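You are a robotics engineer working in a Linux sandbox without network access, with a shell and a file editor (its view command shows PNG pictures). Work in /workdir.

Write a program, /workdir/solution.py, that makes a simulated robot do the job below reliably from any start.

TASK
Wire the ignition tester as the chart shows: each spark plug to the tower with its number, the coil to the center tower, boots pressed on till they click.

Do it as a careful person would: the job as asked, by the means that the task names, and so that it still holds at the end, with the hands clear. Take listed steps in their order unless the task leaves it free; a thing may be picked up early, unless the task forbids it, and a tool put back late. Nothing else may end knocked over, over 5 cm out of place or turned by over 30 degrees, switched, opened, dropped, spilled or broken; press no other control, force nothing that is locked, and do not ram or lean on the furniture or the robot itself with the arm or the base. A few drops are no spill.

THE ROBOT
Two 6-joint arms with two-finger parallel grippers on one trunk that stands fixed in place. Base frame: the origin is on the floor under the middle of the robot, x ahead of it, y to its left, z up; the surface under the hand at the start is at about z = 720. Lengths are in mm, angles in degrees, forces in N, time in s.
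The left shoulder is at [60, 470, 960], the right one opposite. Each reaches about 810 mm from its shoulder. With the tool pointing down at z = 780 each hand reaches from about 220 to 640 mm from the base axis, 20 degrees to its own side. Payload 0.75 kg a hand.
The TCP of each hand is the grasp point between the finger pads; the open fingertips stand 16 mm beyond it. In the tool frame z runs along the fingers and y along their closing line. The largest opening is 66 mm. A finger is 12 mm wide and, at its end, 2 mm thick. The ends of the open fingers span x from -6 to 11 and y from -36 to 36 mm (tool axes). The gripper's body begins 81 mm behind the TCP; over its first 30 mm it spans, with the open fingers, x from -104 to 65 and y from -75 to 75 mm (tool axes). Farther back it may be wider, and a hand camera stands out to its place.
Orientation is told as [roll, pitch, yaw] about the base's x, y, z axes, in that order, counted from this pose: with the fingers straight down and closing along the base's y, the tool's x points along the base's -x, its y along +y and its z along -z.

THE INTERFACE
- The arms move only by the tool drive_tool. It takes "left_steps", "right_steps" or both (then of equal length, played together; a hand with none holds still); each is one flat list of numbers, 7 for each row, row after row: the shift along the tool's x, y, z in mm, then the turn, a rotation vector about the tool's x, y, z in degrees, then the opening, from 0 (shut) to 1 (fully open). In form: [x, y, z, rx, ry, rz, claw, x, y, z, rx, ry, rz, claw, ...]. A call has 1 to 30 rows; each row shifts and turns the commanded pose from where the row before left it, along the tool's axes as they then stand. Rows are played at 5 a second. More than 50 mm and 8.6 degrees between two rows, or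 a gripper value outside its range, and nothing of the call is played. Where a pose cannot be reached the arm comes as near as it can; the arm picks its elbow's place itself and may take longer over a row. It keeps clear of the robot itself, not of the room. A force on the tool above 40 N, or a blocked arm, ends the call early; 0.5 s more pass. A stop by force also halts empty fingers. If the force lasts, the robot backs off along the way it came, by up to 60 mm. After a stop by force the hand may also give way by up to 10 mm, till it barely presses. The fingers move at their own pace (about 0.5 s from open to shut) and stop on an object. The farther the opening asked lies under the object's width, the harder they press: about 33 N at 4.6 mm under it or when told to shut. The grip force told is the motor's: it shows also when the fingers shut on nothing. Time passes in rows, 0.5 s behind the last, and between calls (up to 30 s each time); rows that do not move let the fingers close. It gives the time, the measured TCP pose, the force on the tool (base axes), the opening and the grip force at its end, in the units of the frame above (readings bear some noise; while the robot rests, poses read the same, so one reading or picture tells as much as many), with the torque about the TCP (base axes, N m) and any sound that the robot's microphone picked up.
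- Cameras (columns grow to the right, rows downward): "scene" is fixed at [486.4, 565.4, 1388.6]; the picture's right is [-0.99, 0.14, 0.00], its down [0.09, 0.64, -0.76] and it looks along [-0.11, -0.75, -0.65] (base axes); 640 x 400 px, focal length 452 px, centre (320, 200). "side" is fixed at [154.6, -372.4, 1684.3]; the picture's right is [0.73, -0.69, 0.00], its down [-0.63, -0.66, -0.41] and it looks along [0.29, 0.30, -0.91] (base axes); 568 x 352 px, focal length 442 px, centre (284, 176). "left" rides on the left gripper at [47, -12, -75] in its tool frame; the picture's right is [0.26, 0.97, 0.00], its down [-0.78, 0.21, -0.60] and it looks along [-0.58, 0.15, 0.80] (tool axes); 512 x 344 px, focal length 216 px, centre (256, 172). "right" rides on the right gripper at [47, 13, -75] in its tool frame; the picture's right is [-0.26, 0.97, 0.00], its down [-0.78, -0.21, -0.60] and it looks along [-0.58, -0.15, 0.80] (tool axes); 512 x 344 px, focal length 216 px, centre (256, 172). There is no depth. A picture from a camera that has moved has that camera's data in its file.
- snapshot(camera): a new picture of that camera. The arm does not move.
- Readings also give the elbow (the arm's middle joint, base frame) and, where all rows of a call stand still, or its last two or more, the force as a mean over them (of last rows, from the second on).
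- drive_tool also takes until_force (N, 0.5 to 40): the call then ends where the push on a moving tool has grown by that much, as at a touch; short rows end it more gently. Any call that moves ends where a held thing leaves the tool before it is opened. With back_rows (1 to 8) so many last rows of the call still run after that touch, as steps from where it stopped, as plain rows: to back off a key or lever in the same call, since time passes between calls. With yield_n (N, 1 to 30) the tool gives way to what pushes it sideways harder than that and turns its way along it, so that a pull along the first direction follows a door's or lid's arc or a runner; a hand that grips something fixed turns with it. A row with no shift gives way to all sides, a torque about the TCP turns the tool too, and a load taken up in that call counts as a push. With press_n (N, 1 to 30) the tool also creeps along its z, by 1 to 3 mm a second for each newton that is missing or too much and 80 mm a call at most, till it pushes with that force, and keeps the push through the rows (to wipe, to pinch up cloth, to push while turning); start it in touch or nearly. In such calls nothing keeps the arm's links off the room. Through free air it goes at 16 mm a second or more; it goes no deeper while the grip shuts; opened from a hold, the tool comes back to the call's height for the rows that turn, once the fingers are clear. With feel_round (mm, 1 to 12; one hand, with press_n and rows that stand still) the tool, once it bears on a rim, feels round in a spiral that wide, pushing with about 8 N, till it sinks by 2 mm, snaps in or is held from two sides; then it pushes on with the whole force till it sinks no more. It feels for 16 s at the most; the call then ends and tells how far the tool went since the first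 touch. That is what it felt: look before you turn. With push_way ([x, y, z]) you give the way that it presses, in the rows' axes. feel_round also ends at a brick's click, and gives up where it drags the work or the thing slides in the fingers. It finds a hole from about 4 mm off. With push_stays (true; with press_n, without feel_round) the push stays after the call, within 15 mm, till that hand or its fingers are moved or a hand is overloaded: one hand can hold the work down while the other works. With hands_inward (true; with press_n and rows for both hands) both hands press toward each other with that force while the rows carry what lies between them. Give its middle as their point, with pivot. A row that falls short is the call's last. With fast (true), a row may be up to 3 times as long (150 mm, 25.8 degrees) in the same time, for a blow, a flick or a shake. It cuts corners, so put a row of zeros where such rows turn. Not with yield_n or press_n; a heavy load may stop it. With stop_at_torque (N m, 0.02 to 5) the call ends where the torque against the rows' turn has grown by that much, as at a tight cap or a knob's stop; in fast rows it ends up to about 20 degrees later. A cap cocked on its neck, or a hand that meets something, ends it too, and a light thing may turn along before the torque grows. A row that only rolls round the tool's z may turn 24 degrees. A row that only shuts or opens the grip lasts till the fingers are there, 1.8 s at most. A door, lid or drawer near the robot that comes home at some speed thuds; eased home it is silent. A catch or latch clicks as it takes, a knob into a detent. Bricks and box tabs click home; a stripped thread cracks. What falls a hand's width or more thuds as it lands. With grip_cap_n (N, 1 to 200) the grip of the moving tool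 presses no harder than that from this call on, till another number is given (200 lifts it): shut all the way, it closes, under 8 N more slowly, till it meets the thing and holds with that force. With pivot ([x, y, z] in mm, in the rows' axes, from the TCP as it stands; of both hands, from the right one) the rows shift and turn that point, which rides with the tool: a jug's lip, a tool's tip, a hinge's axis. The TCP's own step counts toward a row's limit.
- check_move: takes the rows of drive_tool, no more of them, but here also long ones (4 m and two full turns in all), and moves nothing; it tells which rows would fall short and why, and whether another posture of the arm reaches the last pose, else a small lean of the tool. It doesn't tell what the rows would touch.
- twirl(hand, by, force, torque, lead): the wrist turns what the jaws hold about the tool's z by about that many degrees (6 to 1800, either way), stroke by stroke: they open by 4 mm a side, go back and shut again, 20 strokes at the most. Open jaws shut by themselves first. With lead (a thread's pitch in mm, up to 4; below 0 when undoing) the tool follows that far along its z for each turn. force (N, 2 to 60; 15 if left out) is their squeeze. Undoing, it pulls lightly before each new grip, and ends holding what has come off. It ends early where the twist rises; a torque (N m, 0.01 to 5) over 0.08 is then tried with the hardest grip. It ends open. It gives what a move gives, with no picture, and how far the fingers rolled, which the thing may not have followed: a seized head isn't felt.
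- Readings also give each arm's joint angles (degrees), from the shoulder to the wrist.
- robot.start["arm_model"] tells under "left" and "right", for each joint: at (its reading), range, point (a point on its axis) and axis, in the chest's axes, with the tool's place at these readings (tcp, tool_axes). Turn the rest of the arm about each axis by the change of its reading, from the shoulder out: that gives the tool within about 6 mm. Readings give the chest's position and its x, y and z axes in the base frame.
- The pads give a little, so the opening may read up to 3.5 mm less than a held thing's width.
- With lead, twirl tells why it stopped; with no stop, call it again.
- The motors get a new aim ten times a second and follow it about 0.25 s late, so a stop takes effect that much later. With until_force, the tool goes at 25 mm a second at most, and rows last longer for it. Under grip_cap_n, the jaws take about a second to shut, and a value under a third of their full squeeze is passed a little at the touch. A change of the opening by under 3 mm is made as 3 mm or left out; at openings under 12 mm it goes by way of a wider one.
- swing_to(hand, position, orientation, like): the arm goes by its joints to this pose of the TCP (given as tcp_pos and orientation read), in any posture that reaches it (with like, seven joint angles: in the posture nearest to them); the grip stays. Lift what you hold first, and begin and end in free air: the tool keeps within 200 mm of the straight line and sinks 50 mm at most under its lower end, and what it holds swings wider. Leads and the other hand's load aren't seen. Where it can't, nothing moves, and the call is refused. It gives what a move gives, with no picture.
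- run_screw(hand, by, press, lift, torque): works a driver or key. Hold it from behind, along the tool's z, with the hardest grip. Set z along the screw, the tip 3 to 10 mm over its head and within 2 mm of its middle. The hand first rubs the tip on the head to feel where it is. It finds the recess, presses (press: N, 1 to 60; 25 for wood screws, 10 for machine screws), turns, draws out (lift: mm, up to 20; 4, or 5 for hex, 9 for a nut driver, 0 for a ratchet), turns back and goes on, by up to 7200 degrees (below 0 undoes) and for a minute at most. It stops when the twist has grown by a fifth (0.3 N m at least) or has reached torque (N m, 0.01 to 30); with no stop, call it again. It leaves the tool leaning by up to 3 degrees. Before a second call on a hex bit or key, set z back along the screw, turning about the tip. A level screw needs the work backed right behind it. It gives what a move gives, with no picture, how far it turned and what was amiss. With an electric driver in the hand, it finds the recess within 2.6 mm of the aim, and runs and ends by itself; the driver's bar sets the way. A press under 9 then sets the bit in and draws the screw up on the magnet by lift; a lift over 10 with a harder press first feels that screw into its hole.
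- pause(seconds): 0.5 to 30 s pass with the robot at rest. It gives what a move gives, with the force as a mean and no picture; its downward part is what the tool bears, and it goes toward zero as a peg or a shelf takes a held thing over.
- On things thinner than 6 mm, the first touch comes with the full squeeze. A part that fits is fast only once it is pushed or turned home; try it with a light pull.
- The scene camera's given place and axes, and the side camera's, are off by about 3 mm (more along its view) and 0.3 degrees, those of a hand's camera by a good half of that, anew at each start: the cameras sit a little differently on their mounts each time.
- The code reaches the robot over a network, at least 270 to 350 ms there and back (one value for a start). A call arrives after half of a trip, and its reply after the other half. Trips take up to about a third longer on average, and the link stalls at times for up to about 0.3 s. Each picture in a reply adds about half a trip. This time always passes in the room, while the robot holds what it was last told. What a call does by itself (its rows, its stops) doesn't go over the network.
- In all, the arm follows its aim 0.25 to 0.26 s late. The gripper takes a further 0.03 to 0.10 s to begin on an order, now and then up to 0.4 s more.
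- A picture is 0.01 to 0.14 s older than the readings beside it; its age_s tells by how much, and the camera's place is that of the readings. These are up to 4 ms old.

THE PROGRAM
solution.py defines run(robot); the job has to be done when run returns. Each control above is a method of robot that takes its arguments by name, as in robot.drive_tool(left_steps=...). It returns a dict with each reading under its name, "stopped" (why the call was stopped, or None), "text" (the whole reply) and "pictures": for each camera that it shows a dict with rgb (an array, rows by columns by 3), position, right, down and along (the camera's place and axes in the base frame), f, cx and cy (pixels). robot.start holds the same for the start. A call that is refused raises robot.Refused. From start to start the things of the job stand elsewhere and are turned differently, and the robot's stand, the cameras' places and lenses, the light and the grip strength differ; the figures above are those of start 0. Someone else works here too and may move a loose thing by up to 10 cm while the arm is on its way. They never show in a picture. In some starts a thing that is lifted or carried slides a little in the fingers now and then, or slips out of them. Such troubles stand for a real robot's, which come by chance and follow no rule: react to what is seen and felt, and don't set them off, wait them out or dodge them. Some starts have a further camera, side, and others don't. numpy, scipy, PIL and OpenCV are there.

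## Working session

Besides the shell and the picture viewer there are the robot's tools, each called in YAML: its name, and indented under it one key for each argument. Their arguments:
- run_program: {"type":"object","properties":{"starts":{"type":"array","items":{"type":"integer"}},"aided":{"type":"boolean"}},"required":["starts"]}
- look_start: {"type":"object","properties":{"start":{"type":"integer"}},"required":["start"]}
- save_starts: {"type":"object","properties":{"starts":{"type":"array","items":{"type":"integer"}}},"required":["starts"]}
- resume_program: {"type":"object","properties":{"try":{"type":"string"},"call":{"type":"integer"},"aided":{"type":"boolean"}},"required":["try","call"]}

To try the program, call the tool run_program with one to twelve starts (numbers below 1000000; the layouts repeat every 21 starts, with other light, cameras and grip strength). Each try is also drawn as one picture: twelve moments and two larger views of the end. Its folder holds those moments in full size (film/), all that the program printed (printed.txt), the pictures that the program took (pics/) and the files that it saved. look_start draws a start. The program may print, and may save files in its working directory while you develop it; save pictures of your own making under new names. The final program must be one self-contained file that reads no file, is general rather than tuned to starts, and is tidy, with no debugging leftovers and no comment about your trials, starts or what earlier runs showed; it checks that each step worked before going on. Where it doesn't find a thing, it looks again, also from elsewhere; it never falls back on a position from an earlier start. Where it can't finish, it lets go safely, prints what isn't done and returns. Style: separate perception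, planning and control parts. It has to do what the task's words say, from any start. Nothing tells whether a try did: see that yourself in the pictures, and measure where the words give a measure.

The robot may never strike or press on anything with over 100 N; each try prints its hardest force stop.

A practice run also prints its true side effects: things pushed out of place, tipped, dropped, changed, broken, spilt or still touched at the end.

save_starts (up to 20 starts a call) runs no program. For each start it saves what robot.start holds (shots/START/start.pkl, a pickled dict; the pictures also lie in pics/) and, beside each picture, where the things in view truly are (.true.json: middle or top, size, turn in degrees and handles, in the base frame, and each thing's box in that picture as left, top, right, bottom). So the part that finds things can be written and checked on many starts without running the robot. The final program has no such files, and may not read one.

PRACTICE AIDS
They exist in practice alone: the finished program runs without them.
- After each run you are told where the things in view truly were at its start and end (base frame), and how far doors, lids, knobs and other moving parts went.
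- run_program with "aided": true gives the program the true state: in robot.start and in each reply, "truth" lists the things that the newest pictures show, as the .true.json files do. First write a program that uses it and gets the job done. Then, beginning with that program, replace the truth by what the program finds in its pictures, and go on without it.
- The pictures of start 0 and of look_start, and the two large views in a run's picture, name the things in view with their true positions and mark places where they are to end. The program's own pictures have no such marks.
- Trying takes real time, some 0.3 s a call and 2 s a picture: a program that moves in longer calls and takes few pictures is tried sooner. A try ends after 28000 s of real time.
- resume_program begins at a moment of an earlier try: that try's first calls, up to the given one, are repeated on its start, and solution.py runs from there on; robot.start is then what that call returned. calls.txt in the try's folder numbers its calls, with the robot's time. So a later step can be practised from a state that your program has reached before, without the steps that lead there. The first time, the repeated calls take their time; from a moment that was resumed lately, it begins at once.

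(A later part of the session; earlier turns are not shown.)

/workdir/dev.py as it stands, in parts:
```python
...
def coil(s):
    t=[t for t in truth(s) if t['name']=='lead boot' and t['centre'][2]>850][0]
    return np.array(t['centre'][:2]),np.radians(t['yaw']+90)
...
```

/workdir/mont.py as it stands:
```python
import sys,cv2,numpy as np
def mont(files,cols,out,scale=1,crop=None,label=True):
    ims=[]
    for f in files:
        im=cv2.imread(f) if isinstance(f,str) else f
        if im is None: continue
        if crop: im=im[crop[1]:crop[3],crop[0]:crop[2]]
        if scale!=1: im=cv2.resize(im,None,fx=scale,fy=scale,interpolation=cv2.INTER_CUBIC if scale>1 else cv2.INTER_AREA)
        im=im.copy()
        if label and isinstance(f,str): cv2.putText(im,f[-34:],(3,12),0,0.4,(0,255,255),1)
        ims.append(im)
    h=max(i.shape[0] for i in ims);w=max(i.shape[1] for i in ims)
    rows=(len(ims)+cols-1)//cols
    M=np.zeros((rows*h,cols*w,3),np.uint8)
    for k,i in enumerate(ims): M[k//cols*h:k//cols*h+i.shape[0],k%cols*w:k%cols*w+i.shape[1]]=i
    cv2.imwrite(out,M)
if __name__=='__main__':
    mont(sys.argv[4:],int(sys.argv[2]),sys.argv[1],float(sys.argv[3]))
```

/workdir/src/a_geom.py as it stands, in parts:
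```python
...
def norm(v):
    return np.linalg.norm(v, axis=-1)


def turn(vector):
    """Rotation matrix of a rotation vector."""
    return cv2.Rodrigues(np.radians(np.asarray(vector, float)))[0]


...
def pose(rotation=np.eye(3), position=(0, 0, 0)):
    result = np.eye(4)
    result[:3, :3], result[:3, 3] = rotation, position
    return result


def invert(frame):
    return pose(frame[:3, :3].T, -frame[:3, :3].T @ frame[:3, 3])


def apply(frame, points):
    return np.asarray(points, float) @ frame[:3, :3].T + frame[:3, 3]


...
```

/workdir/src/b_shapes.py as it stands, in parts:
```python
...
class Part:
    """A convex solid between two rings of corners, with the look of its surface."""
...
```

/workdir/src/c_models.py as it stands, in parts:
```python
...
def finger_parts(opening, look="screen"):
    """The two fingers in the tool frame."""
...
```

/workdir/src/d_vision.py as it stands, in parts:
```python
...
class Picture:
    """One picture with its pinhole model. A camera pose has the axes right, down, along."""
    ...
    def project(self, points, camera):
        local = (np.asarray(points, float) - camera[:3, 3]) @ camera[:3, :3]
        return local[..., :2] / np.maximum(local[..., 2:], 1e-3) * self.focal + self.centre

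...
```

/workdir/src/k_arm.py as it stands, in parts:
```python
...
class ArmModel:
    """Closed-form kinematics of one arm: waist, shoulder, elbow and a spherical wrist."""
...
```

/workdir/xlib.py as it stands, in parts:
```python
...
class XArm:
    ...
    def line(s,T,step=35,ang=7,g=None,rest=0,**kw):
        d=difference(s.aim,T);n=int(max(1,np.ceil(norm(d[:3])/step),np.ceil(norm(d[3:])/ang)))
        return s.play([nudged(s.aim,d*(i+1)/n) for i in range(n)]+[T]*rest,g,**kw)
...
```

```bash
cd /workdir; cat src/d_vision.py src/k_arm.py src/l_calib.py
```

```text
from b_shapes import *  # DEV
import copy  # DEV


class Picture:
    """One picture with its pinhole model. A camera pose has the axes right, down, along."""

    def __init__(self, data):
        self.rgb = np.asarray(data["rgb"], np.float32)
        self.height, self.width = self.rgb.shape[:2]
        self.focal, self.centre = data["f"], np.array([data["cx"], data["cy"]]) - 0.5
        axes = np.array([data["right"], data["down"], data["along"]]).T
        self.told = pose(Rotation.from_matrix(axes).as_matrix(), data["position"])
        self.camera = self.told
        smooth = cv2.GaussianBlur(self.rgb, (0, 0), 0.6)
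        red, green, blue = np.moveaxis(np.log(smooth + 8), 2, 0)
        ramp = lambda value, low, high: np.clip((value - low) / (high - low), 0, 1)
        self.light = (red + green + blue) / 3
        self.red = ramp(red - green, 0.42, 0.80)
        self.yellow = ramp(green - blue, 0.78, 1.08) * ramp(red - green, 0.52, 0.42)
        self.blue = ramp(blue - red, 0.25, 0.60)
        self.linear = cv2.GaussianBlur((self.rgb / 255) ** 2.2, (0, 0), 0.6)
        self.tones = np.dstack([self.light, 1.5 * (red - green), 1.5 * (green - blue)])

    def project(self, points, camera):
        local = (np.asarray(points, float) - camera[:3, 3]) @ camera[:3, :3]
        return local[..., :2] / np.maximum(local[..., 2:], 1e-3) * self.focal + self.centre

    def rays(self, pixels, camera):
        flat = (np.asarray(pixels, float) - self.centre) / self.focal
        return unit(np.concatenate([flat, np.ones(flat.shape[:-1] + (1,))], -1) @ camera[:3, :3].T)

    def shows(self, points, camera, border=3):
        pixels = self.project(points, camera)
        ahead = (np.asarray(points, float) - camera[:3, 3]) @ camera[:3, 2] > 15
        return ahead & np.all((pixels > border) & (pixels < [self.width - 1 - border, self.height - 1 - border]), -1)

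    @staticmethod
    def read(image, pixels):
        pixels = np.asarray(pixels, np.float32)
        if not pixels.size:
            return np.zeros(pixels.shape[:-1] + image.shape[2:], np.float32)
        grid = pixels.reshape(len(pixels), -1, 2)
        values = cv2.remap(image, grid[..., 0], grid[..., 1], cv2.INTER_LINEAR, borderMode=cv2.BORDER_REPLICATE)
        return values.reshape(pixels.shape[:-1] + image.shape[2:])


def first_hits(parts, picture, camera, pixels):
    """For each pixel the index of the nearest part (-1 for none) and its distance."""
    rays, eye = picture.rays(pixels, camera), camera[:3, 3]
    index, depth = np.full(len(pixels), -1), np.full(len(pixels), np.inf)
    for k, part in enumerate(parts):
        corners = picture.project(part.corners, camera)
        near = np.flatnonzero(np.all((pixels >= corners.min(0)) & (pixels <= corners.max(0)), 1))
        if len(near):
            t = part.depth_along(eye, rays[near])
            nearer = t < depth[near]
            index[near[nearer]], depth[near[nearer]] = k, t[nearer]
    return index, depth


class Outline:
    """Points on the visible edges of some parts, with their outward directions in the picture."""

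    def __init__(self, parts, screens, picture, camera, spacing=3.0):
        eye, found = camera[:3, 3], []
        for k, part in enumerate(parts):
            front = (part.normals @ eye > part.offsets)[part.faces]
            rim = front[:, 0] != front[:, 1]
            chosen = np.flatnonzero(rim | (front[:, 0] & part.sharp))
            found.append(np.c_[part.corners[part.edges[chosen]].reshape(-1, 6), [k] * len(chosen), rim[chosen], chosen])
        found = np.vstack(found)
        a, b = found[:, :3], found[:, 3:6]
        length = norm(np.cross(b - a, unit((a + b) / 2 - eye))) / norm((a + b) / 2 - eye) * picture.focal
        total = np.cumsum(length)
        marks = np.arange(spacing / 2, total[-1], spacing)
        edge = np.searchsorted(total, marks)
        share = 1 - (total[edge] - marks) / length[edge]
        points = a[edge] + (b - a)[edge] * share[:, None]
        seen = picture.shows(points, camera)
        edge, points, share = edge[seen], points[seen], share[seen]
        owner, rim = found[edge, 6].astype(int), found[edge, 7] > 0
        pixels = picture.project(points, camera)
        along = unit(picture.project(points + unit(b - a)[edge] * 0.2, camera) - pixels)
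        normals = np.c_[along[:, 1], -along[:, 0]]
        middles = picture.project(np.array([part.corners.mean(0) for part in parts]), camera)
        normals *= np.sign(np.sum((pixels - middles[owner]) * normals, 1))[:, None]
        everything = list(parts) + list(screens)
        hits, depths = first_hits(everything, picture, camera, np.r_[pixels - 0.3 * normals, pixels + 2 * normals])
        looks = np.array([part.look for part in everything] + ["none"])
        count, distance = len(pixels), norm(points - eye)
        inner, outer = looks[hits[:count]], looks[hits[count:]]
        step = depths[count:] - distance
        keep = (hits[:count] == owner) & (inner != "screen") & (outer != "screen") & (step > -3)
        keep &= (inner != outer) | (rim & (step > 8) & (inner != "dark")) | (~rim & (inner == "block"))
        self.points, self.normals = points[keep], normals[keep]
        self.inner, self.outer = inner[keep], outer[keep]
        self.debug = np.c_[owner, found[edge, 8], share][keep]  # DEV

    def thinned(self, most):
        few, every = copy.copy(self), int(np.ceil(len(self.points) / most))
        few.points, few.normals = self.points[::every], self.normals[::every]
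        few.inner, few.outer = self.inner[::every], self.outer[::every]
        return few

    def contrast(self, picture, pixels, blur=1):
        """How much each of the pixels (points x places x 2) looks like its point's edge: 0 to 1."""
        tones = picture.tones if blur == 1 else cv2.GaussianBlur(picture.tones, (0, 0), 0.6 * blur)
        n = self.normals[:, None] * blur
        t = n[..., ::-1] * [1, -1]
        inside, outside = pixels - 0.8 * n, pixels + 0.8 * n
        across = picture.read(tones, outside) - picture.read(tones, inside)
        along = picture.read(tones, pixels + 0.8 * t) - picture.read(tones, pixels - 0.8 * t)
        strength = np.maximum(norm(across) - 1.5 * norm(along), 0)
        score = strength / (strength + 0.15)
        red_in, red_out = (picture.read(picture.red, pixels + side * (1 + 1 / blur) * n) for side in (-1, 1))
        is_red, on_red = (self.inner == "red")[:, None], (self.outer == "red")[:, None]
        score *= np.where(is_red, 0.15 + 0.85 * red_in, 1 - 0.7 * red_in)
        score *= np.where(on_red, 0.15 + 0.85 * red_out, 1 - 0.5 * red_out)
        score *= np.where((self.inner == "dark")[:, None] & (across[..., 0] < 0), 0.1, 1)
        return score

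    def match(self, picture, pixels, reach):
        """For each point the offset along its normal of the likeliest edge, and that edge's contrast."""
        steps = np.arange(-reach - 1.25, reach + 1.3, 0.5)
        n = self.normals[:, None]
        line = pixels[:, None] + steps[None, :, None] * n
        profile = sum(picture.read(picture.linear, line + side * n[..., ::-1] * [1, -1]) for side in (-0.8, 0, 0.8))
        slope = norm(profile[:, 3:] - profile[:, :-3])
        a, b, c = slope[:, :-2], slope[:, 1:-1], slope[:, 2:]
        offsets = (steps[2:-3] + 0.25) + np.clip(0.25 * (a - c) / np.minimum(a - 2 * b + c, -1e-9), -0.3, 0.3)
        score = self.contrast(picture, pixels[:, None] + offsets[..., None] * n) * ((b >= a) & (b >= c))
        best = (score * np.exp(-0.5 * (offsets / (0.7 * reach)) ** 2)).argmax(1)
        rows = np.arange(len(best))
        return offsets[rows, best], np.where(score[rows, best] > 0.12, score[rows, best], 0)


class Fit:
    """Aligns the outline of some parts with a picture.

    view(x) is the camera's pose among the parts for the unknowns x, each of which is expected to lie
    within about -1 to 1. Blinds are parts fixed to the camera that hide what is behind them.
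    """

    EDGE_NOISE = 1.5

    def __init__(self, picture, parts, view, unknowns, blinds=(), tries=8):
        self.picture, self.parts, self.view, self.blinds = picture, parts, view, blinds
        self.x = np.zeros(unknowns)
        self.information = np.zeros((unknowns, unknowns))
        self.quality, self.count = 0.0, 0
        outline = self._outline(self.x)
        if len(outline.points) >= 12:
            guesses = [self._refine(outline, x, (6, 4, 2.5)) for x in self._search(outline, tries)]
            self.x = max(guesses, key=lambda x: self._merit(outline, x))
            for reach in (4, 2):
                outline = self._outline(self.x)
                if len(outline.points) >= 12:
                    self.x = self._refine(outline, self.x, (reach, 2))
                    offsets, scores = outline.match(picture, picture.project(outline.points, view(self.x)), 2)
                    agree = (scores > 0.2) & (np.abs(offsets) < 1)
                    self.quality, self.count = agree.mean(), agree.sum()
        self.outline, self.camera = outline, view(self.x)

    def _outline(self, x):
        camera = self.view(x)
        return Outline(self.parts, [part.placed(camera) for part in self.blinds], self.picture, camera)

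    def _linearise(self, points, x):
        pixels = self.picture.project(points, self.view(x))
        slopes = [self.picture.project(points, self.view(x + 0.01 * e)) - pixels for e in np.eye(len(x))]
        return pixels, np.stack(slopes, 2) / 0.01

    def _search(self, outline, tries):
        """Starting values: the best of many draws, judged on a blurred picture."""
        few = outline.thinned(160)
        pixels, slopes = self._linearise(few.points, self.x)
        metric = np.einsum("pik,pil->kl", slopes, slopes) / len(pixels)
        wander = np.sqrt(np.trace(metric))
        if wander < 1.5:
            return [self.x]
        random = np.random.default_rng(0)
        draws = random.normal(size=(int(np.clip(wander ** 2 * 12, 200, 3000)), len(self.x))) * 1.3
        for blur, scatter in ((3, 0.35), (2, 0.15), (1.5, 0)):
            contrast = few.contrast(self.picture, pixels[:, None] + np.einsum("pik,dk->pdi", slopes, draws), blur)
            merit = contrast.mean(0) - 0.003 * np.sum(draws ** 2, 1)
            best = []
            while len(best) < (tries if scatter == 0 else 3 * tries) and merit.max() > -np.inf:
                best.append(draws[merit.argmax()])
                apart = draws - best[-1]
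                merit[np.einsum("dk,kl,dl->d", apart, metric, apart) < (1.2 * blur) ** 2] = -np.inf
            draws = np.vstack([best] + [x + scatter * random.normal(size=(40, len(x))) for x in best])
        return [self.x] + best

    def _refine(self, outline, x, reaches):
        for reach in reaches:
            pixels, slopes = self._linearise(outline.points, x)
            offsets, scores = outline.match(self.picture, pixels, reach)
            rows, step = np.einsum("pi,pik->pk", outline.normals, slopes), np.zeros(len(x))
            for _ in range(5):
                weights = scores / (1 + ((offsets - rows @ step) / (0.35 * reach)) ** 2) ** 2 / self.EDGE_NOISE ** 2
                self.information = rows.T @ (rows * weights[:, None])
                step = np.linalg.solve(self.information + np.eye(len(x)), rows.T @ (weights * offsets) - x)
            x = x + step
        return x

    def _merit(self, outline, x):
        offsets, scores = outline.match(self.picture, self.picture.project(outline.points, self.view(x)), 2)
        return np.mean(scores * np.exp(-0.5 * offsets ** 2)) - 0.003 * x @ x
from a_geom import *  # DEV


class ArmModel:
    """Closed-form kinematics of one arm: waist, shoulder, elbow and a spherical wrist."""

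    REAL_JOINTS = [0, 1, 3, 4, 5, 6]

    def __init__(self, start, side):
        model = start["arm_model"][side]
        points = np.array(model["point"]) + start["chest position"]
        tcp = np.array(model["tcp"]) + start["chest position"]
        self.mirror = np.array([1.0] * 6 if model["axis"][0][2] > 0 else [-1.0, 1, 1, -1, 1, -1])
        self.limits = np.array(model["range"])[self.REAL_JOINTS]
        self.shoulder = points[1]
        self.upper = norm(points[3] - points[1])
        self.fore = norm(points[5] - points[3])
        self.wrist_in_tool = np.array(model["tool_axes"]) @ (points[5] - tcp)
        self.crank = angle_between(points[3] - points[1], EZ) - model["at"][1]

    def chain(self, joints):
        """Tool pose, and a point and the axis of each joint."""
        q = joints * self.mirror
        waist = turn(EZ * q[0])
        elbow = self.shoulder + waist @ turn(EY * (q[1] + self.crank)) @ EZ * self.upper
        fore = waist @ turn(EY * (q[1] + q[2] - 90))
        wrist = elbow + fore[:, 0] * self.fore
        rolled = fore @ turn(EX * q[3])
        hand = rolled @ turn(EY * q[4]) @ turn(EX * q[5])
        axes = np.stack([-hand[:, 2], hand[:, 1], hand[:, 0]], 1)
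        points = np.array([self.shoulder, self.shoulder, elbow, wrist, wrist, wrist])
        spins = np.array([EZ, waist[:, 1], waist[:, 1], fore[:, 0], rolled[:, 1], hand[:, 0]])
        return pose(axes, wrist - axes @ self.wrist_in_tool), points, spins * self.mirror[:, None]

    def forward(self, joints):
        return self.chain(joints)[0]

    def jacobian(self, joints):
        """Tool step (mm, degrees; base axes) for a degree of each joint."""
        tool, points, spins = self.chain(joints)
        return np.vstack([np.radians(np.cross(spins, tool[:3, 3] - points)).T, spins.T])

    def inverse(self, tool, margin=0.0):
        """The postures (two at most) that reach the pose and keep a margin to the joints' ends."""
        reach = apply(tool, self.wrist_in_tool) - self.shoulder
        span = norm(reach)
        if not abs(self.upper - self.fore) + 1 < span < self.upper + self.fore - 0.2:
            return []
        inner = lambda a, b, c: np.degrees(np.arccos((a * a + b * b - c * c) / (2 * a * b)))
        waist = np.degrees(np.arctan2(reach[1], reach[0]))
        shoulder = angle_between(reach, EZ) - inner(self.upper, span, self.fore) - self.crank
        elbow = 180 - inner(self.upper, self.fore, span) + self.crank
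        fore = turn(EZ * waist) @ turn(EY * (shoulder + elbow - 90))
        hand = fore.T @ np.stack([tool[:3, 2], tool[:3, 1], -tool[:3, 0]], 1)
        bend = np.degrees(np.arccos(np.clip(hand[0, 0], -1, 1)))
        roll = np.degrees(np.arctan2(hand[1, 0], -hand[2, 0]))
        spin = np.degrees(np.arctan2(hand[0, 1], hand[0, 2]))
        found = [np.array([waist, shoulder, elbow, wrap(roll + flip), sign * bend, wrap(spin + flip)]) * self.mirror
                 for flip, sign in ((0, 1), (180, -1))]
        return [q for q in found if self.room(q) >= margin]

    def room(self, joints):
        return min((joints - self.limits[:, 0]).min(), (self.limits[:, 1] - joints).min())

    def nearest(self, tool, like, margin=0.0):
        return min(self.inverse(tool, margin), key=lambda q: np.abs(q - like).max(), default=None)

    def gravity_share(self, joints):
        """The weight's torque on each joint, as a share of the most that it gets."""
        tool, points, spins = self.chain(joints)
        centres = [(points[1] + points[2]) / 2, (points[2] + points[3]) / 2, apply(tool, [0, 0, -110])]
        torques = sum(-np.cross(spins, centre - points)[:, 2] * (np.arange(6) <= last)
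                      for centre, last in zip(centres, (1, 2, 5)))
        return torques / [1, 900, 500, 90, 90, 1]
from k_arm import *  # DEV
from c_models import *  # DEV
from d_vision import *  # DEV


class Calibration:
    """Where a hand truly is on the bench, learnt by a Kalman filter from its camera's views of the tester.

    The unknowns are the arm's place, each joint's offset, sag and gain, and the camera's seat.
    """

    SPREAD = np.r_[4, 4, 3, 0.3, 0.3, 0.6, 1.2, 1.0, 1.0, 3.0, 2.5, 3.0, 0.02, 0.2, 0.2, 0.4, 0.4, 0.02,
                   [0.004] * 6, 1.2, 1.2, 1.2, 0.15, 0.15, 0.15]
    SCATTER = np.array([0.4, 0.4, 0.4, 0.15, 0.15, 0.15])
    MIDDLE = np.array([30.0, 30, 90, 0, 50, 50])

    def __init__(self, model, base, mount):
        self.model, self.base, self.told_mount = model, base, mount
        self.x, self.covariance = np.zeros(len(self.SPREAD)), np.diag(self.SPREAD ** 2)
        self.views = 0

    def offsets(self, joints, x):
        return x[6:12] + x[12:18] * self.model.gravity_share(joints) + x[18:24] * (joints - self.MIDDLE)

    def origin(self, x=None):
        """The robot's base frame on the bench."""
        return nudged(np.eye(4), (self.x if x is None else x)[:6]) @ self.base

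    def mount(self, x=None):
        return nudged(self.told_mount, (self.x if x is None else x)[24:])

    def tool(self, joints, x=None):
        x = self.x if x is None else x
        return self.origin(x) @ self.model.forward(joints + self.offsets(joints, x))

    def postures(self, tool, margin=3.0):
        """The joint readings at which the tool truly has this pose."""
        found = [q - self.offsets(q, self.x) for q in self.model.inverse(invert(self.origin()) @ tool, -8)]
        return [q for q in found if self.model.room(q) >= margin]

    def posture(self, tool, like, margin=3.0):
        return min(self.postures(tool, margin), key=lambda q: np.abs(q - like).max(), default=None)

    def observe(self, picture, joints, parts, blinds):
        """Place the picture's camera on the bench, and learn from it if the tester is seen well."""
        tool, mount = self.tool(joints), self.mount()
        moved = lambda x: self.tool(joints, x) @ self.mount(x) @ invert(mount)
        slopes = np.stack([difference(tool, moved(self.x + step)) / step.sum()
                           for step in np.diag(self.SPREAD * 0.01)], 1)
        prior = slopes @ self.covariance @ slopes.T + np.diag(self.SCATTER ** 2)
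        root = np.linalg.cholesky(prior)
        fit = Fit(picture, parts, lambda x: nudged(tool, root @ x) @ mount, 6,
                  [part.placed(invert(mount)) for part in blinds])
        picture.camera, picture.fit = tool @ mount, fit
        picture.placed = fit.quality > 0.42 and fit.count >= (25 if self.views >= 3 else 120) and fit.x @ fit.x < 40
        if picture.placed:
            gain = self.covariance @ slopes.T @ np.linalg.inv(prior)
            posterior = root @ np.linalg.inv(np.eye(6) + fit.information) @ root.T
            self.x = self.x + gain @ root @ fit.x
            self.covariance += np.diag((0.01 * self.SPREAD) ** 2) - gain @ (prior - posterior) @ gain.T
            self.views += 1
            picture.camera = fit.camera
        return picture.placed
```

```bash
cd /workdir; cat xlib.py; cat exp10.py; cat sdata.py; cat t15.py
```

```text
import sys,pickle,os; sys.path[:0]=['/workdir/src','/workdir']
from k_arm import *
np.set_printoptions(precision=2,suppress=True,linewidth=200)
def P(p,r): return pose(Rotation.from_euler('xyz',r,degrees=True).as_matrix()@TOOL_DOWN,p)
def grasp_axes(m,h,theta):
    """tool axes: boot mouth direction m, tool z leans from m toward h by theta; camera on the mouth side"""
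    t=np.radians(theta);z=np.cos(t)*m+np.sin(t)*h;x=np.sin(t)*m-np.cos(t)*h
    return np.stack([x,np.cross(z,x),z],1)
class Rig:
    def __init__(s,robot):
        s.robot=robot;s.st=robot.start;s.log=[];s.tag=''
        s.arm={h:XArm(s,h) for h in('left','right')}
    def snap(s,c,tag=''):
        r=s.robot.snapshot(camera=c)
        if 'truth' in r: s.st['truth']=r['truth']
        s.log.append(dict(cam=c,tag=tag,st={k:v for k,v in s.st.items() if k!='pictures'},pic=r['pictures'][c],aim={h:a.aim for h,a in s.arm.items()}))
        return r['pictures'][c]
    def save(s): pickle.dump(s.log,open('log.pkl','wb'))
    def boots(s):
        t=s.st['truth'];t=t['things'] if isinstance(t,dict) else t
        return [b for b in t if b['name']=='lead boot']
class XArm:
    def __init__(s,rig,h):
        s.rig=rig;s.h=h;s.m=ArmModel(rig.st,h) if 'arm_model' in rig.st else ArmModel(pickle.load(open('/workdir/shots/0/start.pkl','rb')),h);s.aim=s.tool;s.g=rig.st[h+'_grip_width']/66 if rig.st[h+'_grasp_force']<5 else 0
    @property
    def tool(s): return P(s.rig.st[s.h+'_tcp_pos'],s.rig.st[s.h+'_orientation'])
    @property
    def q(s): return np.array(s.rig.st[s.h+'_joint angles'])[s.m.REAL_JOINTS]
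    @property
    def force(s): return np.array(s.rig.st.get(s.h+'_mean force',s.rig.st[s.h+'_force']))
    def play(s,poses,g=None,**kw):
        if g is not None: s.g=g
        for k in range(0,len(poses),30):
            rows=[]
            for T in poses[k:k+30]:
                d=invert(s.aim)@T;rows+=list(d[:3,3])+list(turn_vector(d[:3,:3]))+[min(1,s.g)];s.aim=T
            st=s.rig.st=s.rig.robot.drive_tool(**{s.h+'_steps':[float(x) for x in rows]},**kw)
            s.rig.log.append(dict(cam=None,tag=s.rig.tag,h=s.h,aim=s.aim,kw=kw,st={k:v for k,v in st.items() if k!='pictures'},x=s.cal.x.copy() if hasattr(s,'cal') else None))
            extra=[l for l in st['text'].split('\n') if not l.startswith(('t:','left_','right_','chest','stops so far',s.h+' joints allow'))]
            if extra: print('   !',st['t'],extra)
            if 'measured one' in st['text'] or 'short by' in st['text']: s.aim=s.tool;return False
        return True
    def line(s,T,step=35,ang=7,g=None,rest=0,**kw):
        d=difference(s.aim,T);n=int(max(1,np.ceil(norm(d[:3])/step),np.ceil(norm(d[3:])/ang)))
        return s.play([nudged(s.aim,d*(i+1)/n) for i in range(n)]+[T]*rest,g,**kw)
    def joint(s,T,like=None,g=None,rest=0):
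        q0=s.m.nearest(s.aim,s.q);q0=s.q if q0 is None else q0
        q1=s.m.nearest(T,q0 if like is None else like,2)
        if q1 is None: print('unreachable',T[:3,3]);return False
        for n in range(1,90):
            Ts=[s.aim]+[s.m.forward(q0+(q1-q0)*(i+1)/n) for i in range(n)];D=np.array([difference(a,b) for a,b in zip(Ts,Ts[1:])])
            if norm(D[:,:3]).max()<40 and norm(D[:,3:]).max()<8 and abs(q1-q0).max()/n<12: break
        ok=s.play(Ts[1:]+[Ts[-1]]*rest,g)
        if abs(s.q-q1).max()>5: print('   posture off',s.q,q1)
        return ok
def tester_from_truth(rig):
    t=[t for t in rig.boots() if t['centre'][2]>850][0]
    return pose(turn(EZ*(t['yaw']+90)),[*t['centre'][:2],720])@pose(position=[0,-150,0])

from l_calib import *
TESTER=tester_parts()
class Rig2(Rig):
    def __init__(s,robot,Tt=None):
        super().__init__(robot);s.Tt=tester_from_truth(s) if Tt is None else Tt;s.extra=[]
        for h,a in s.arm.items():
            pk=robot.start['pictures'].get(h) or s.snap(h)
            a.cal=Calibration(a.m,invert(s.Tt),invert(a.tool)@Picture(pk).told)
    def qq(s,h):
        a=s.arm[h];q=a.q;d=difference(a.m.forward(q),a.tool);J=a.m.jacobian(q);w=np.array([1/.4]*3+[1/.06]*3)
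        return q+np.linalg.solve((J*w[:,None]).T@(J*w[:,None])+np.eye(6)/.05**2,(J*w[:,None]).T@(d*w))
    def true(s,h): return s.arm[h].cal.tool(s.qq(h))
    def look(s,h,tag='',held=None):
        a=s.arm[h];pic=Picture(s.snap(h,tag));bl=finger_parts(s.st[h+'_grip_width'])+([] if held is None else [p.placed(held) for p in lathe((0,0),[(-3,12),(55,12)],'screen')])
        T0=s.true(h);ok=a.cal.observe(pic,s.qq(h),TESTER+s.extra,bl);pic.tool=pic.camera@invert(a.cal.mount())
        s.log[-1].update(camera=pic.camera,mount=a.cal.mount(),ok=ok,Tt=s.Tt)
        if tag!='cal': print('  look',tag,ok,'q%.2f'%pic.fit.quality,pic.fit.count,difference(T0,pic.tool).round(1))
        return pic
    def go(s,h,T,like=None,**kw):
        a=s.arm[h];q=a.cal.posture(T,a.q if like is None else like)
        if q is None: print('unreach',T[:3,3]);return False
        return a.joint(a.m.forward(q),like=q,**kw)
    def aim_for(s,h,T): a=s.arm[h];return a.m.forward(a.cal.posture(T,a.q,0))
    def settle(s,h,T,n=4,tol=.8):
        a=s.arm[h]
        for i in range(n):
            e=difference(s.true(h),T)
            if norm(e[:3])<tol and norm(e[3:])<1: break
            qc=a.m.nearest(a.aim,a.q);dq=a.cal.posture(T,a.q,0)-s.qq(h)
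            a.play([a.m.forward(qc+dq)]*2)
        print('  settle',i,difference(s.true(h),T).round(1))
    def tboots(s):
        t=s.st['truth'];out=[]
        for k,b in enumerate(t):
            if b['name']=='lead boot': out.append((apply(invert(s.Tt),b['centre']).round(1).tolist(),b['yaw'],b.get('tilt')))
        return out

def fit_boot(pic,mount,B0,S,opening):
    """B0: boot frame in tool frame; S: spreads along (mouth way, tool y, third) and about (tool y, third)"""
    m=-B0[:3,2];ax=np.stack([m,EY,np.cross(m,EY)],1);S=np.array([*S[:3],.01,*S[3:]]);mid=pose(position=[0,0,26])
    def B(x):
        d=x*S;return nudged(B0@mid,np.r_[ax@d[:3],ax@d[3:]])@invert(mid)
    fit=Fit(pic,boot_parts(),lambda x:invert(B(x))@mount,6,[p.placed(invert(mount)) for p in finger_parts(opening)])
    return B(fit.x),fit
STIFF=np.array([1.05,4.2,4.5,1.4,2.6,0.6]);PLAY=np.array([.45,1.3,1.0,.7,.45,.6])/2
class Servo:
    def __init__(s,rig,h):
        s.rig,s.h,s.a=rig,h,rig.arm[h];s.slack=np.zeros(6)
    def step(s,step,force=np.zeros(3),rows=2,**kw):
        a=s.a;q=s.rig.qq(s.h);Rb=a.cal.origin()[:3,:3].T
        J=a.m.jacobian(q);w=np.array([1,1,1,2,2,2.]);Jw=J*w[:,None]
        d=np.r_[Rb@step[:3],Rb@step[3:]]
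        dq=np.linalg.solve(Jw.T@Jw+np.eye(6)*.02,Jw.T@(d*w))
        big=np.clip(np.abs(dq)*norm(Jw.T)/.3,0,1)
        jump=(np.sign(dq)*PLAY-s.slack)*.8*big
        load=np.degrees(J[:3].T@(Rb@force))/1000/STIFF
        qc=a.m.nearest(a.aim,q)
        ok=a.line(nudged(a.aim,a.m.jacobian(qc)@(dq+jump+load)),rest=rows-1,**kw)
        moved=s.rig.qq(s.h)-q
        s.slack=np.clip(s.slack+dq+jump-moved,-PLAY,PLAY)
        return ok
    def prime(s,q0):
        s.slack=np.clip((s.rig.qq(s.h)-q0)/.5,-1,1)*PLAY
import sys; sys.path.insert(0,'/workdir')
from xlib import *
TH=52
def run(robot):
    rig=Rig2(robot);R,L=rig.arm['right'],rig.arm['left'];Tt=rig.Tt
    try: main(rig,R,L,Tt)
    finally: rig.save()
def V(p,r): return P(p,r)
def survey(rig,tag):
    for h,T in (('right',V([-150,-250,300],[0,0,0])),('right',V([-150,-50,300],[0,0,20])),('right',V([-220,-60,280],[0,-30,20])),('right',V([-220,-280,280],[0,-30,0])),('right',V([-90,-330,330],[0,-10,90])),('right',V([-70,-200,350],[0,0,150])),('right',V([-200,-400,330],[0,0,30]))):
        if rig.go(h,T,rest=1,g=1): rig.look(h,'cal');rig.log[-1]['tag']=tag
    for h,T in (('left',V([-150,230,300],[0,0,0])),('left',V([-100,260,300],[0,-10,-90])),('left',V([-230,280,300],[0,-25,-30]))):
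        if rig.go(h,T,rest=1): rig.look(h,'cal');rig.log[-1]['tag']=tag
    rig.snap('scene',tag);rig.snap('side',tag)
def main(rig,R,L,Tt):
    S=int(os.getcwd().split('start')[-1])
    L.joint(P([300,350,1000],[0,0,0]));sv=Servo(rig,'right')
    survey(rig,'s0')
    if S==3:
        rig.go('left',V([-140,170,300],[0,-65,-90]),rest=1)
        for yaw in (0,45,90,135):
            rig.go('right',V([-140,-30,270],[0,0,yaw]),rest=1,g=.5);rig.snap('left','grip');rig.log[-1].update(camera=rig.true('left')@L.cal.mount(),tool=rig.true('right'))
        rig.go('left',V([-230,280,300],[0,-25,-30]))
    bs=[b for b in rig.tboots() if b[0][2]<12 and b[0][1]<-150 and b[0][0]<-100];b=min(bs,key=lambda b:b[0][1])
    c=np.array(b[0]);m=invert(Tt)[:3,:3]@bearing(b[1]-90);m*=-np.sign(m[1])
    G=pose(grasp_axes(m,-EZ,TH),c+m*26-m*32+[0,0,7.5])
    rig.go('right',shifted(G,[0,0,140]),g=.55);q0=rig.qq('right')
    rig.go('right',shifted(G,[0,0,30]),rest=1);sv.prime(q0);pic=rig.look('right','cal')
    B,fit=fit_boot(pic,R.cal.mount(),invert(rig.true('right'))@boot_frame(c+m*26,m),[4,4,3,1,3],36);B=rig.true('right')@B
    c=apply(B,[0,0,26]);m=unit(-B[:3,2]*[1,1,0])
    G=pose(grasp_axes(m,-EZ,TH),c+m*26-m*32+[0,0,7.5])
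    for z in (14,5,0,0): sv.step(difference(rig.true('right'),shifted(G,[0,0,z])))
    R.line(R.aim,g=0,rest=3)
    held=invert(G)@boot_frame(c+m*26,m)
    rig.go('right',shifted(G,[0,0,90]))
    name={3:'plug 1',9:'plug 3',0:'plug 2',14:'tower 3',18:'plug 2',7:'tower 2'}[S%21];tip=POST_TIPS[name]
    def at(z,back=0):
        m=-held[:3,2];h=unit(np.cross(m,EY));hb=bearing(-10)
        Rt=np.stack([-EZ,np.cross(hb,-EZ),hb],1)@np.stack([m,np.cross(h,m),h],1).T
        return pose(Rt,tip+[-back,0,z]-Rt@held[:3,3])
    rig.go('right',at(25,100));rig.go('right',at(20,50),rest=1);pic=rig.look('right','cal',held);rig.log[-1]['tag']='stand'
    held,fit=fit_boot(pic,R.cal.mount(),held,[3,1,3,4,1],16)
    rig.go('right',at(25),rest=1);q0=rig.qq('right');rig.go('right',at(12),rest=1);sv.prime(q0);pic=rig.look('right','hover',held)
    rig.tag='press'
    def state():
        T=rig.true('right');mouth=apply(T,held[:3,3])-tip
        return mouth[2],difference(T,at(mouth[2]))
    for z in (7,4,2):
        sv.step(difference(rig.true('right'),at(z)));z,e=state()
    push=0;prog=2.5;tr=[]
    for k in range(25):
        dF=0 if prog>1.2 else 3
        push+=dF
        sv.step(e*(.7 if z>-1 else 0)*np.array([1,1,0,1,1,1])+[0,0,-min(2.5,max(prog,.5)*1.2),0,0,0],-EZ*dF);z0=z;z,e=state();prog=z0-z
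        tr.append('%.1f/%.0f'%(z,R.force[2]))
        if 'snap' in rig.st['text'] or rig.st['stopped'] or push>30: break
    print(name,*tr,e.round(1),R.force)
    rig.snap('right','seated')
    sv.step(np.zeros(6),EZ*push)
    R.line(R.aim,g=.45,rest=2);R.line(shifted(R.aim,R.aim[:3,:3]@[0,0,-50]+[0,0,10]));rig.look('right','cal');rig.log[-1]['tag']='after'
    R.line(shifted(R.aim,[-120,0,40]))
    survey(rig,'s1')
    print([b for b in rig.tboots() if b[0][2]>12])
from xlib import *
from mont import mont
def fixed_camera(pic,Tt):
    T0=invert(Tt)@pic.told;S=np.array([4,4,4,.4,.4,.4])
    fit=Fit(pic,TESTER,lambda x:nudged(T0,x*S),6);return fit.camera
def survey(run,tag):
    f=f'runs/{run}/sv_{tag}.pkl'
    if os.path.exists(f): return pickle.load(open(f,'rb'))
    log=pickle.load(open(f'runs/{run}/log.pkl','rb'));es=[e for e in log if e['tag']==tag and e['cam']];Tt=es[0]['Tt'];out=[];truth={}
    for e in es:
        cam=e['camera'] if 'camera' in e else fixed_camera(Picture(e['pic']),Tt)
        out.append(dict(pic=e['pic'],camera=cam,mount=e.get('mount'),opening=e['st'].get(e['cam']+'_grip_width'),name=e['cam']))
        for b in e['st']['truth']:
            if b['name']=='lead boot': truth[tuple(np.round(np.array(b['centre'])/6))]=(apply(invert(Tt),b['centre']),b['tilt'])
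    r=(out,list(truth.values()));pickle.dump(r,open(f,'wb'));return r
ALL=[(f'010_start{s}',t) for s in(0,3,9,14) for t in('s0','s1')]
from sdata import *
ims=[]
for run,tag in ALL[1::2]:
    vs,_=survey(run,tag)
    for v in (vs[1],vs[8],vs[10]):
        p=Picture(v['pic']);xs,ys=np.meshgrid(np.arange(-210,200,10),np.arange(-400,300,10));X=np.c_[xs.ravel(),ys.ravel(),0*xs.ravel()]
        X=X[p.shows(X,v['camera'])];t=p.read(p.tones,p.project(X,v['camera']));t=t[(t[:,1]+t[:,2]>.45)&(t[:,0]>4)];wood=np.median(t,0)
        d=p.tones-wood;dark=(d[...,0]<-.3)&(d[...,1]+d[...,2]<-.35)&(p.blue<.5)
        im=(p.rgb[:,:,::-1]*.6).astype(np.uint8);im[dark]=np.c_[255*np.clip(1+d[...,0][dark]/1.5,0,1),0*d[...,0][dark],255*np.clip(-d[...,0][dark]/1.5,0,1)];im[p.yellow>.5]=(0,255,255);im[p.blue>.5]=(255,255,0)
        ims.append(cv2.resize(im,(640,410)));print(run,v['name'],wood)
mont(ims,3,'v/m.png')
```

View /workdir/start0/pics/000_scene.png

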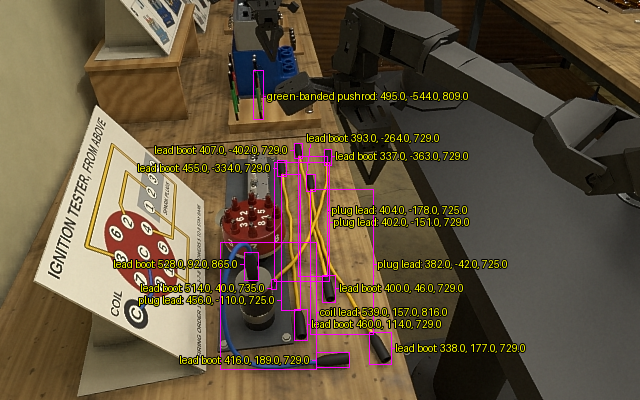

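```bash
cd /workdir; cat mont.py zoom.py dev.py; ls v runs shots/0 shots/0/pics; cat > t16.py <<'E'
from sdata import *
ims=[]
for s in range(20):
    st=pickle.load(open(f'shots/{s}/start.pkl','rb'))
    ims.append(cv2.resize(np.asarray(st['pictures']['scene']['rgb'])[:,:,::-1].copy(),(480,300)))
mont(ims,4,'v/m.png')
E
python t16.py
```

```text
import sys,cv2,numpy as np
def mont(files,cols,out,scale=1,crop=None,label=True):
    ims=[]
    for f in files:
        im=cv2.imread(f) if isinstance(f,str) else f
        if im is None: continue
        if crop: im=im[crop[1]:crop[3],crop[0]:crop[2]]
        if scale!=1: im=cv2.resize(im,None,fx=scale,fy=scale,interpolation=cv2.INTER_CUBIC if scale>1 else cv2.INTER_AREA)
        im=im.copy()
        if label and isinstance(f,str): cv2.putText(im,f[-34:],(3,12),0,0.4,(0,255,255),1)
        ims.append(im)
    h=max(i.shape[0] for i in ims);w=max(i.shape[1] for i in ims)
    rows=(len(ims)+cols-1)//cols
    M=np.zeros((rows*h,cols*w,3),np.uint8)
    for k,i in enumerate(ims): M[k//cols*h:k//cols*h+i.shape[0],k%cols*w:k%cols*w+i.shape[1]]=i
    cv2.imwrite(out,M)
if __name__=='__main__':
    mont(sys.argv[4:],int(sys.argv[2]),sys.argv[1],float(sys.argv[3]))
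import cv2,sys,numpy as np
from mont import mont
def zoom(f,x0,y0,x1,y1,s,gain=1.0,rot=False):
    im=cv2.imread(f) if isinstance(f,str) else f
    im=im[y0:y1,x0:x1]
    im=cv2.resize(im,None,fx=s,fy=s,interpolation=cv2.INTER_CUBIC)
    im=(255*(im/255.)**(1/gain)).astype(np.uint8)
    for x in range((x0//20+1)*20,x1,20): cv2.line(im,(int((x-x0)*s),0),(int((x-x0)*s),8),(0,255,255)); cv2.putText(im,str(x),(int((x-x0)*s)-12,20),0,.4,(0,255,255))
    for y in range((y0//20+1)*20,y1,20): cv2.line(im,(0,int((y-y0)*s)),(8,int((y-y0)*s)),(0,255,255)); cv2.putText(im,str(y),(10,int((y-y0)*s)+4),0,.4,(0,255,255))
    return im
import json,glob,pickle,numpy as np,cv2
from mont import mont
def loadpic(f):
    j=json.load(open(f.replace('.png','.json')))
    j['rgb']=cv2.imread(f)[:,:,::-1].copy(); return j
def truth(s):
    T={}
    for f in glob.glob(f'shots/{s}/pics/*.true.json'):
        for t in json.load(open(f))['things']: T[(t['name'],tuple(t['centre']))]=t
    return list(T.values())
def coil(s):
    t=[t for t in truth(s) if t['name']=='lead boot' and t['centre'][2]>850][0]
    return np.array(t['centre'][:2]),np.radians(t['yaw']+90)
def proj(p,X):
    R=np.array([p['right'],p['down'],p['along']]);q=(np.asarray(X,float)-p['position'])@R.T
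    return q[...,:2]/q[...,2:]*p['f']+[p['cx'],p['cy']]
runs:
002_start0
003_start0
004_start10
004_start3
004_start7
005_start3
006_start3
007_start3
008_start3
009_start24
009_start3
009_start45
010_start0
010_start14
010_start3
010_start9
011_start14
011_start3

shots/0:
pics
start.pkl

shots/0/pics:
000_left.json
000_left.png
000_left.true.json
000_right.json
000_right.png
000_right.true.json
000_scene.json
000_scene.png
000_scene.true.json
000_side.json
000_side.png
000_side.true.json

v:
a.png
b.png
c.png
m.png
m2.png
```

View /workdir/v/m.png

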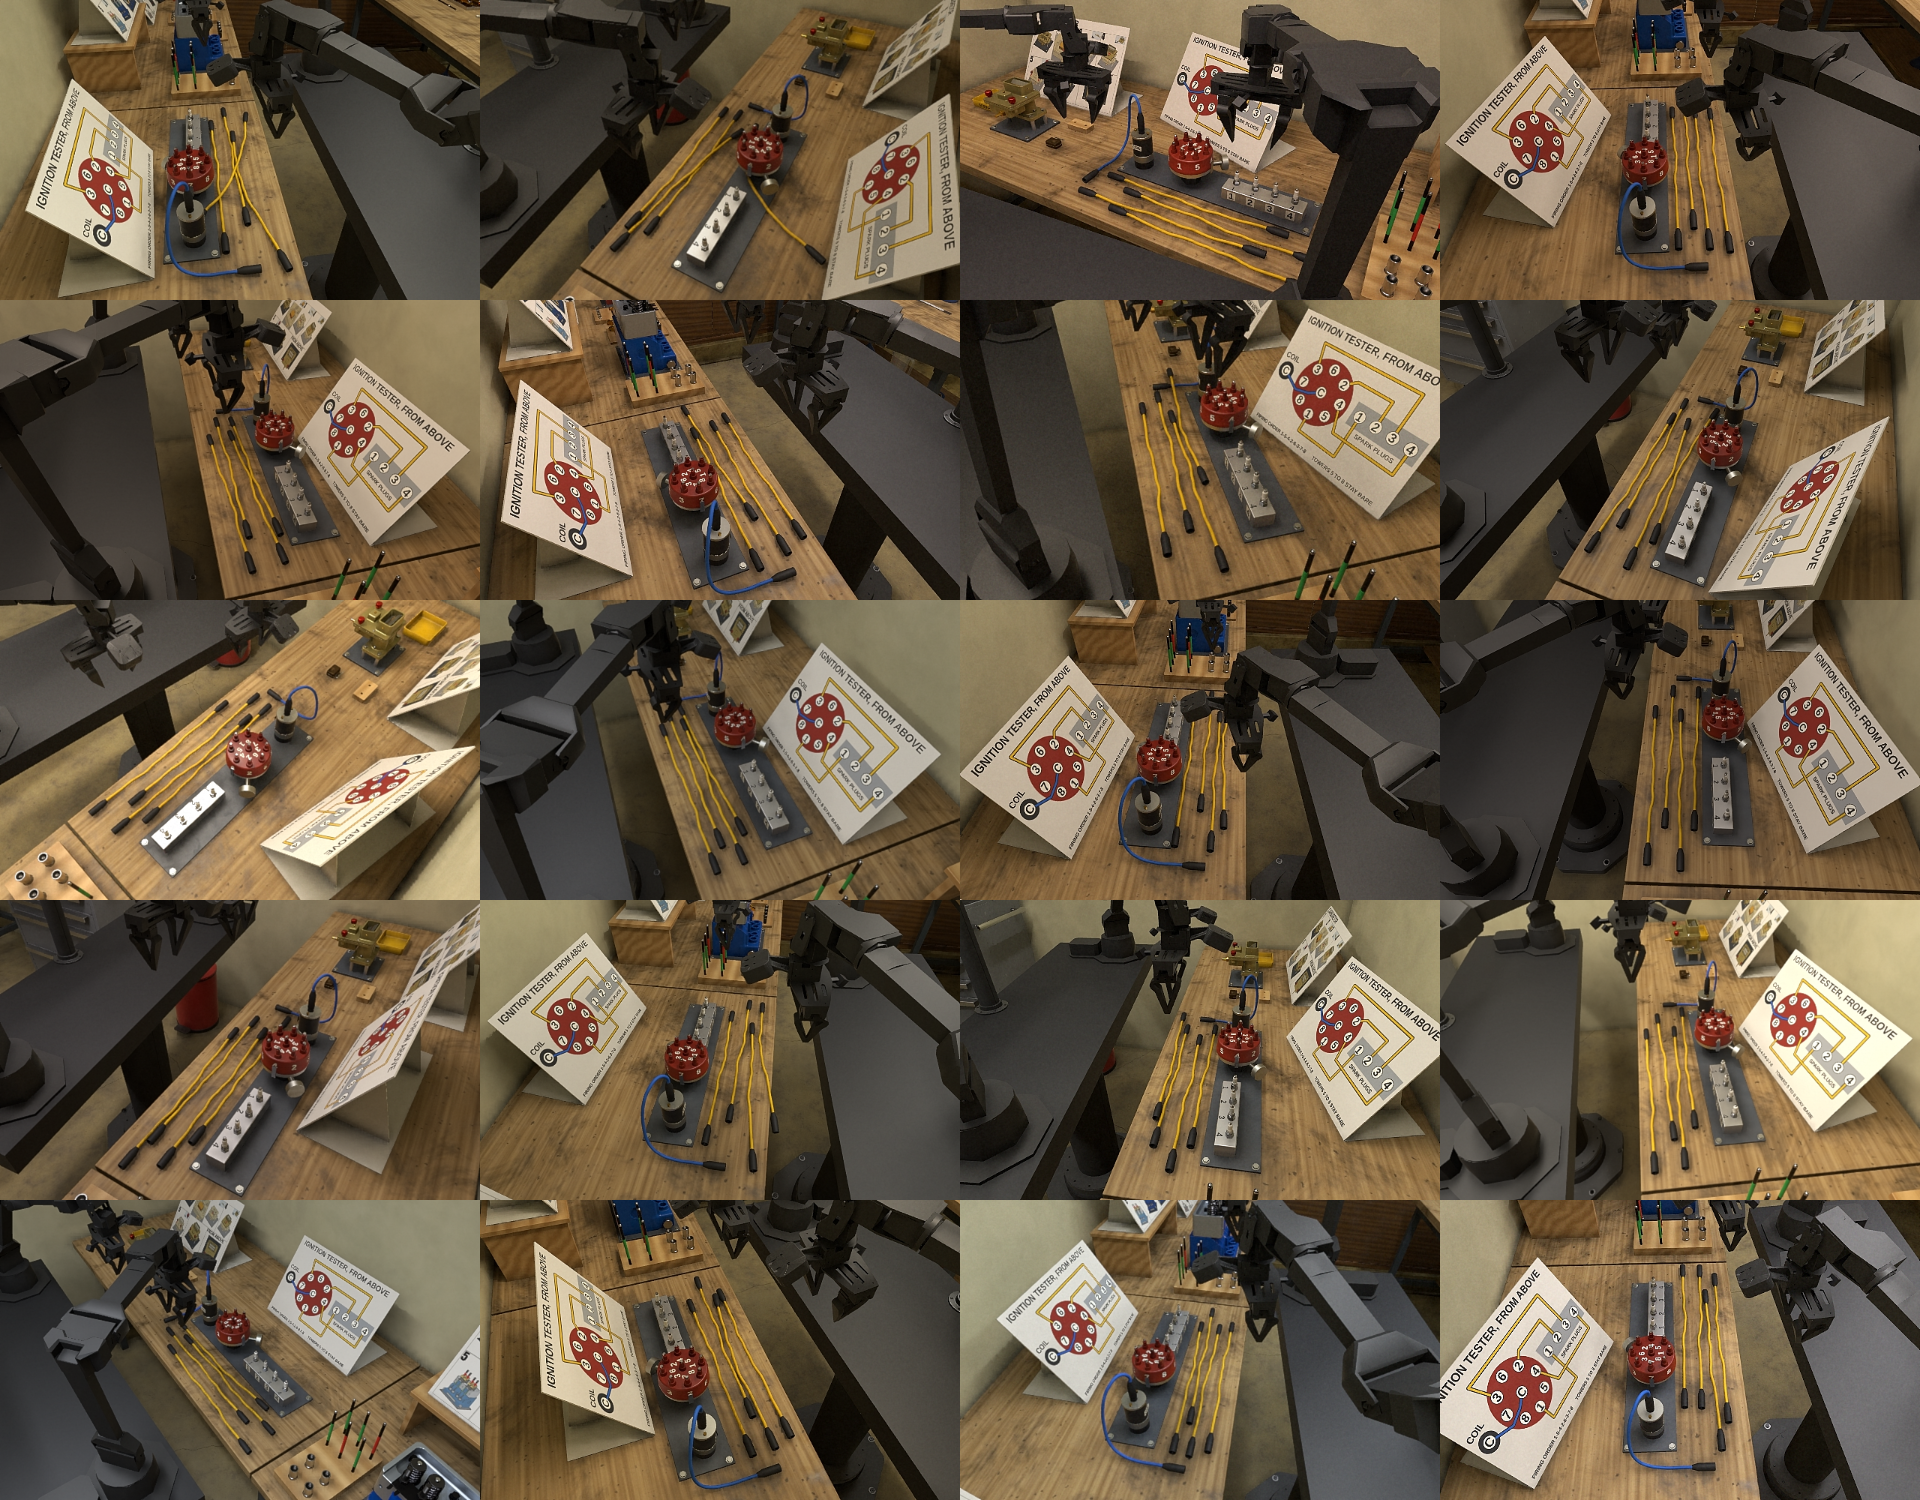

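```bash
cd /workdir; export OMP_NUM_THREADS=1 OPENBLAS_NUM_THREADS=1; cat > t17.py <<'E'
from xlib import *
from dev import *
for s in range(20):
    st=pickle.load(open(f'shots/{s}/start.pkl','rb'));c,yaw=coil(s)
    Tt=pose(turn(EZ*np.degrees(yaw)),[*c,720])@pose(position=[0,-150,0])
    L=ArmModel(st,'left');R=ArmModel(st,'right');Ti=invert(Tt)
    l=apply(Ti,L.shoulder);r=apply(Ti,R.shoulder)
    print(s,'L',l.round(),'d %.0f dir %.0f'%(norm(l[:2]),np.degrees(np.arctan2(-l[1],-l[0]))),'R',r.round(),'d %.0f dir %.0f'%(norm(r[:2]),np.degrees(np.arctan2(-r[1],-r[0]))),'yaw %.0f'%np.degrees(yaw))
print(L.upper,L.fore,L.wrist_in_tool,L.limits,R.limits)
E
python t17.py
```

```text
0 L [-474.  520.  240.] d 704 dir -48 R [-458. -420.  240.] d 622 dir 43 yaw -1
1 L [-521.  501.  240.] d 722 dir -44 R [-439. -436.  240.] d 618 dir 45 yaw -5
2 L [-517.  534.  240.] d 743 dir -46 R [-435. -402.  240.] d 592 dir 43 yaw -5
3 L [-449.  495.  240.] d 668 dir -48 R [-465. -445.  240.] d 644 dir 44 yaw 1
4 L [-493.  500.  240.] d 702 dir -45 R [-444. -439.  240.] d 624 dir 45 yaw -3
5 L [-461.  534.  240.] d 706 dir -49 R [-478. -406.  240.] d 627 dir 40 yaw 1
6 L [-509.  514.  240.] d 723 dir -45 R [-411. -421.  240.] d 588 dir 46 yaw -6
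7 L [-433.  489.  240.] d 653 dir -48 R [-482. -449.  240.] d 659 dir 43 yaw 3
8 L [-406.  476.  240.] d 626 dir -50 R [-521. -457.  240.] d 693 dir 41 yaw 7
9 L [-477.  491.  240.] d 685 dir -46 R [-477. -449.  240.] d 655 dir 43 yaw 0
10 L [-524.  527.  240.] d 743 dir -45 R [-442. -410.  240.] d 603 dir 43 yaw -5
11 L [-444.  502.  240.] d 670 dir -48 R [-493. -437.  240.] d 659 dir 42 yaw 3
12 L [-541.  530.  240.] d 757 dir -44 R [-442. -405.  240.] d 600 dir 42 yaw -6
13 L [-513.  489.  240.] d 708 dir -44 R [-431. -448.  240.] d 621 dir 46 yaw -5
14 L [-514.  529.  240.] d 737 dir -46 R [-432. -408.  240.] d 594 dir 43 yaw -5
15 L [-566.  565.  240.] d 800 dir -45 R [-484. -371.  240.] d 610 dir 37 yaw -5
16 L [-524.  609.  240.] d 803 dir -49 R [-508. -331.  240.] d 606 dir 33 yaw -1
17 L [-468.  514.  240.] d 695 dir -48 R [-452. -426.  240.] d 621 dir 43 yaw -1
18 L [-528.  527.  240.] d 746 dir -45 R [-430. -408.  240.] d 593 dir 43 yaw -6
19 L [-532.  508.  240.] d 736 dir -44 R [-434. -426.  240.] d 609 dir 44 yaw -6
305.8362143370206 300.0584276436841 [  -0.06   -0.03 -199.83] [[-175.  175.]
 [-104.   70.]
 [   2.  178.]
 [-175.  175.]
 [-105.  126.]
 [-175.  175.]] [[-175.  175.]
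 [-104.   70.]
 [   2.  178.]
 [-175.  175.]
 [-105.  126.]
 [-175.  175.]]
```

```bash
cd /workdir
export OMP_NUM_THREADS=1 OPENBLAS_NUM_THREADS=1; cat > t18.py <<'E'
from xlib import *
from mont import mont
log=pickle.load(open('runs/010_start3/log.pkl','rb'))
ims=[]
def body():
    return [box((-24,24),(-58,58),(-100,-73),'s'),box((-25,25),(-28,28),(-200,-100),'s'),
      Part([[-24,-21,-81],[-24,21,-81],[-24,21,-130],[-24,-21,-130]],[[-104,-21,-96],[-104,21,-96],[-114,21,-120],[-114,-21,-120]],'s'),box((25,65),(-8,34),(-110,-70),'s')]
for e in log:
    if e['tag']=='grip':
        p=Picture(e['pic']);S=4;im=cv2.resize((255*(p.rgb[:,:,::-1]/255)**.55).astype(np.uint8),None,fx=S,fy=S,interpolation=cv2.INTER_CUBIC)
        for part in body()+finger_parts(e['st']['right_grip_width']):
            px=((p.project(apply(e['tool'],part.corners),e['camera'])+.5)*S).astype(int)
            for a,b in part.edges: cv2.line(im,tuple(px[a].tolist()),tuple(px[b].tolist()),(0,255,0),1)
        c=((p.project(apply(e['tool'],[0,0,-90]),e['camera'])+.5)*S).astype(int)
        im=cv2.copyMakeBorder(im,400,400,400,400,0);ims.append(im[c[1]+50:c[1]+750,c[0]+50:c[0]+750])
mont(ims,2,'v/m.png')
E
python t18.py
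```

```text
(no output)
```

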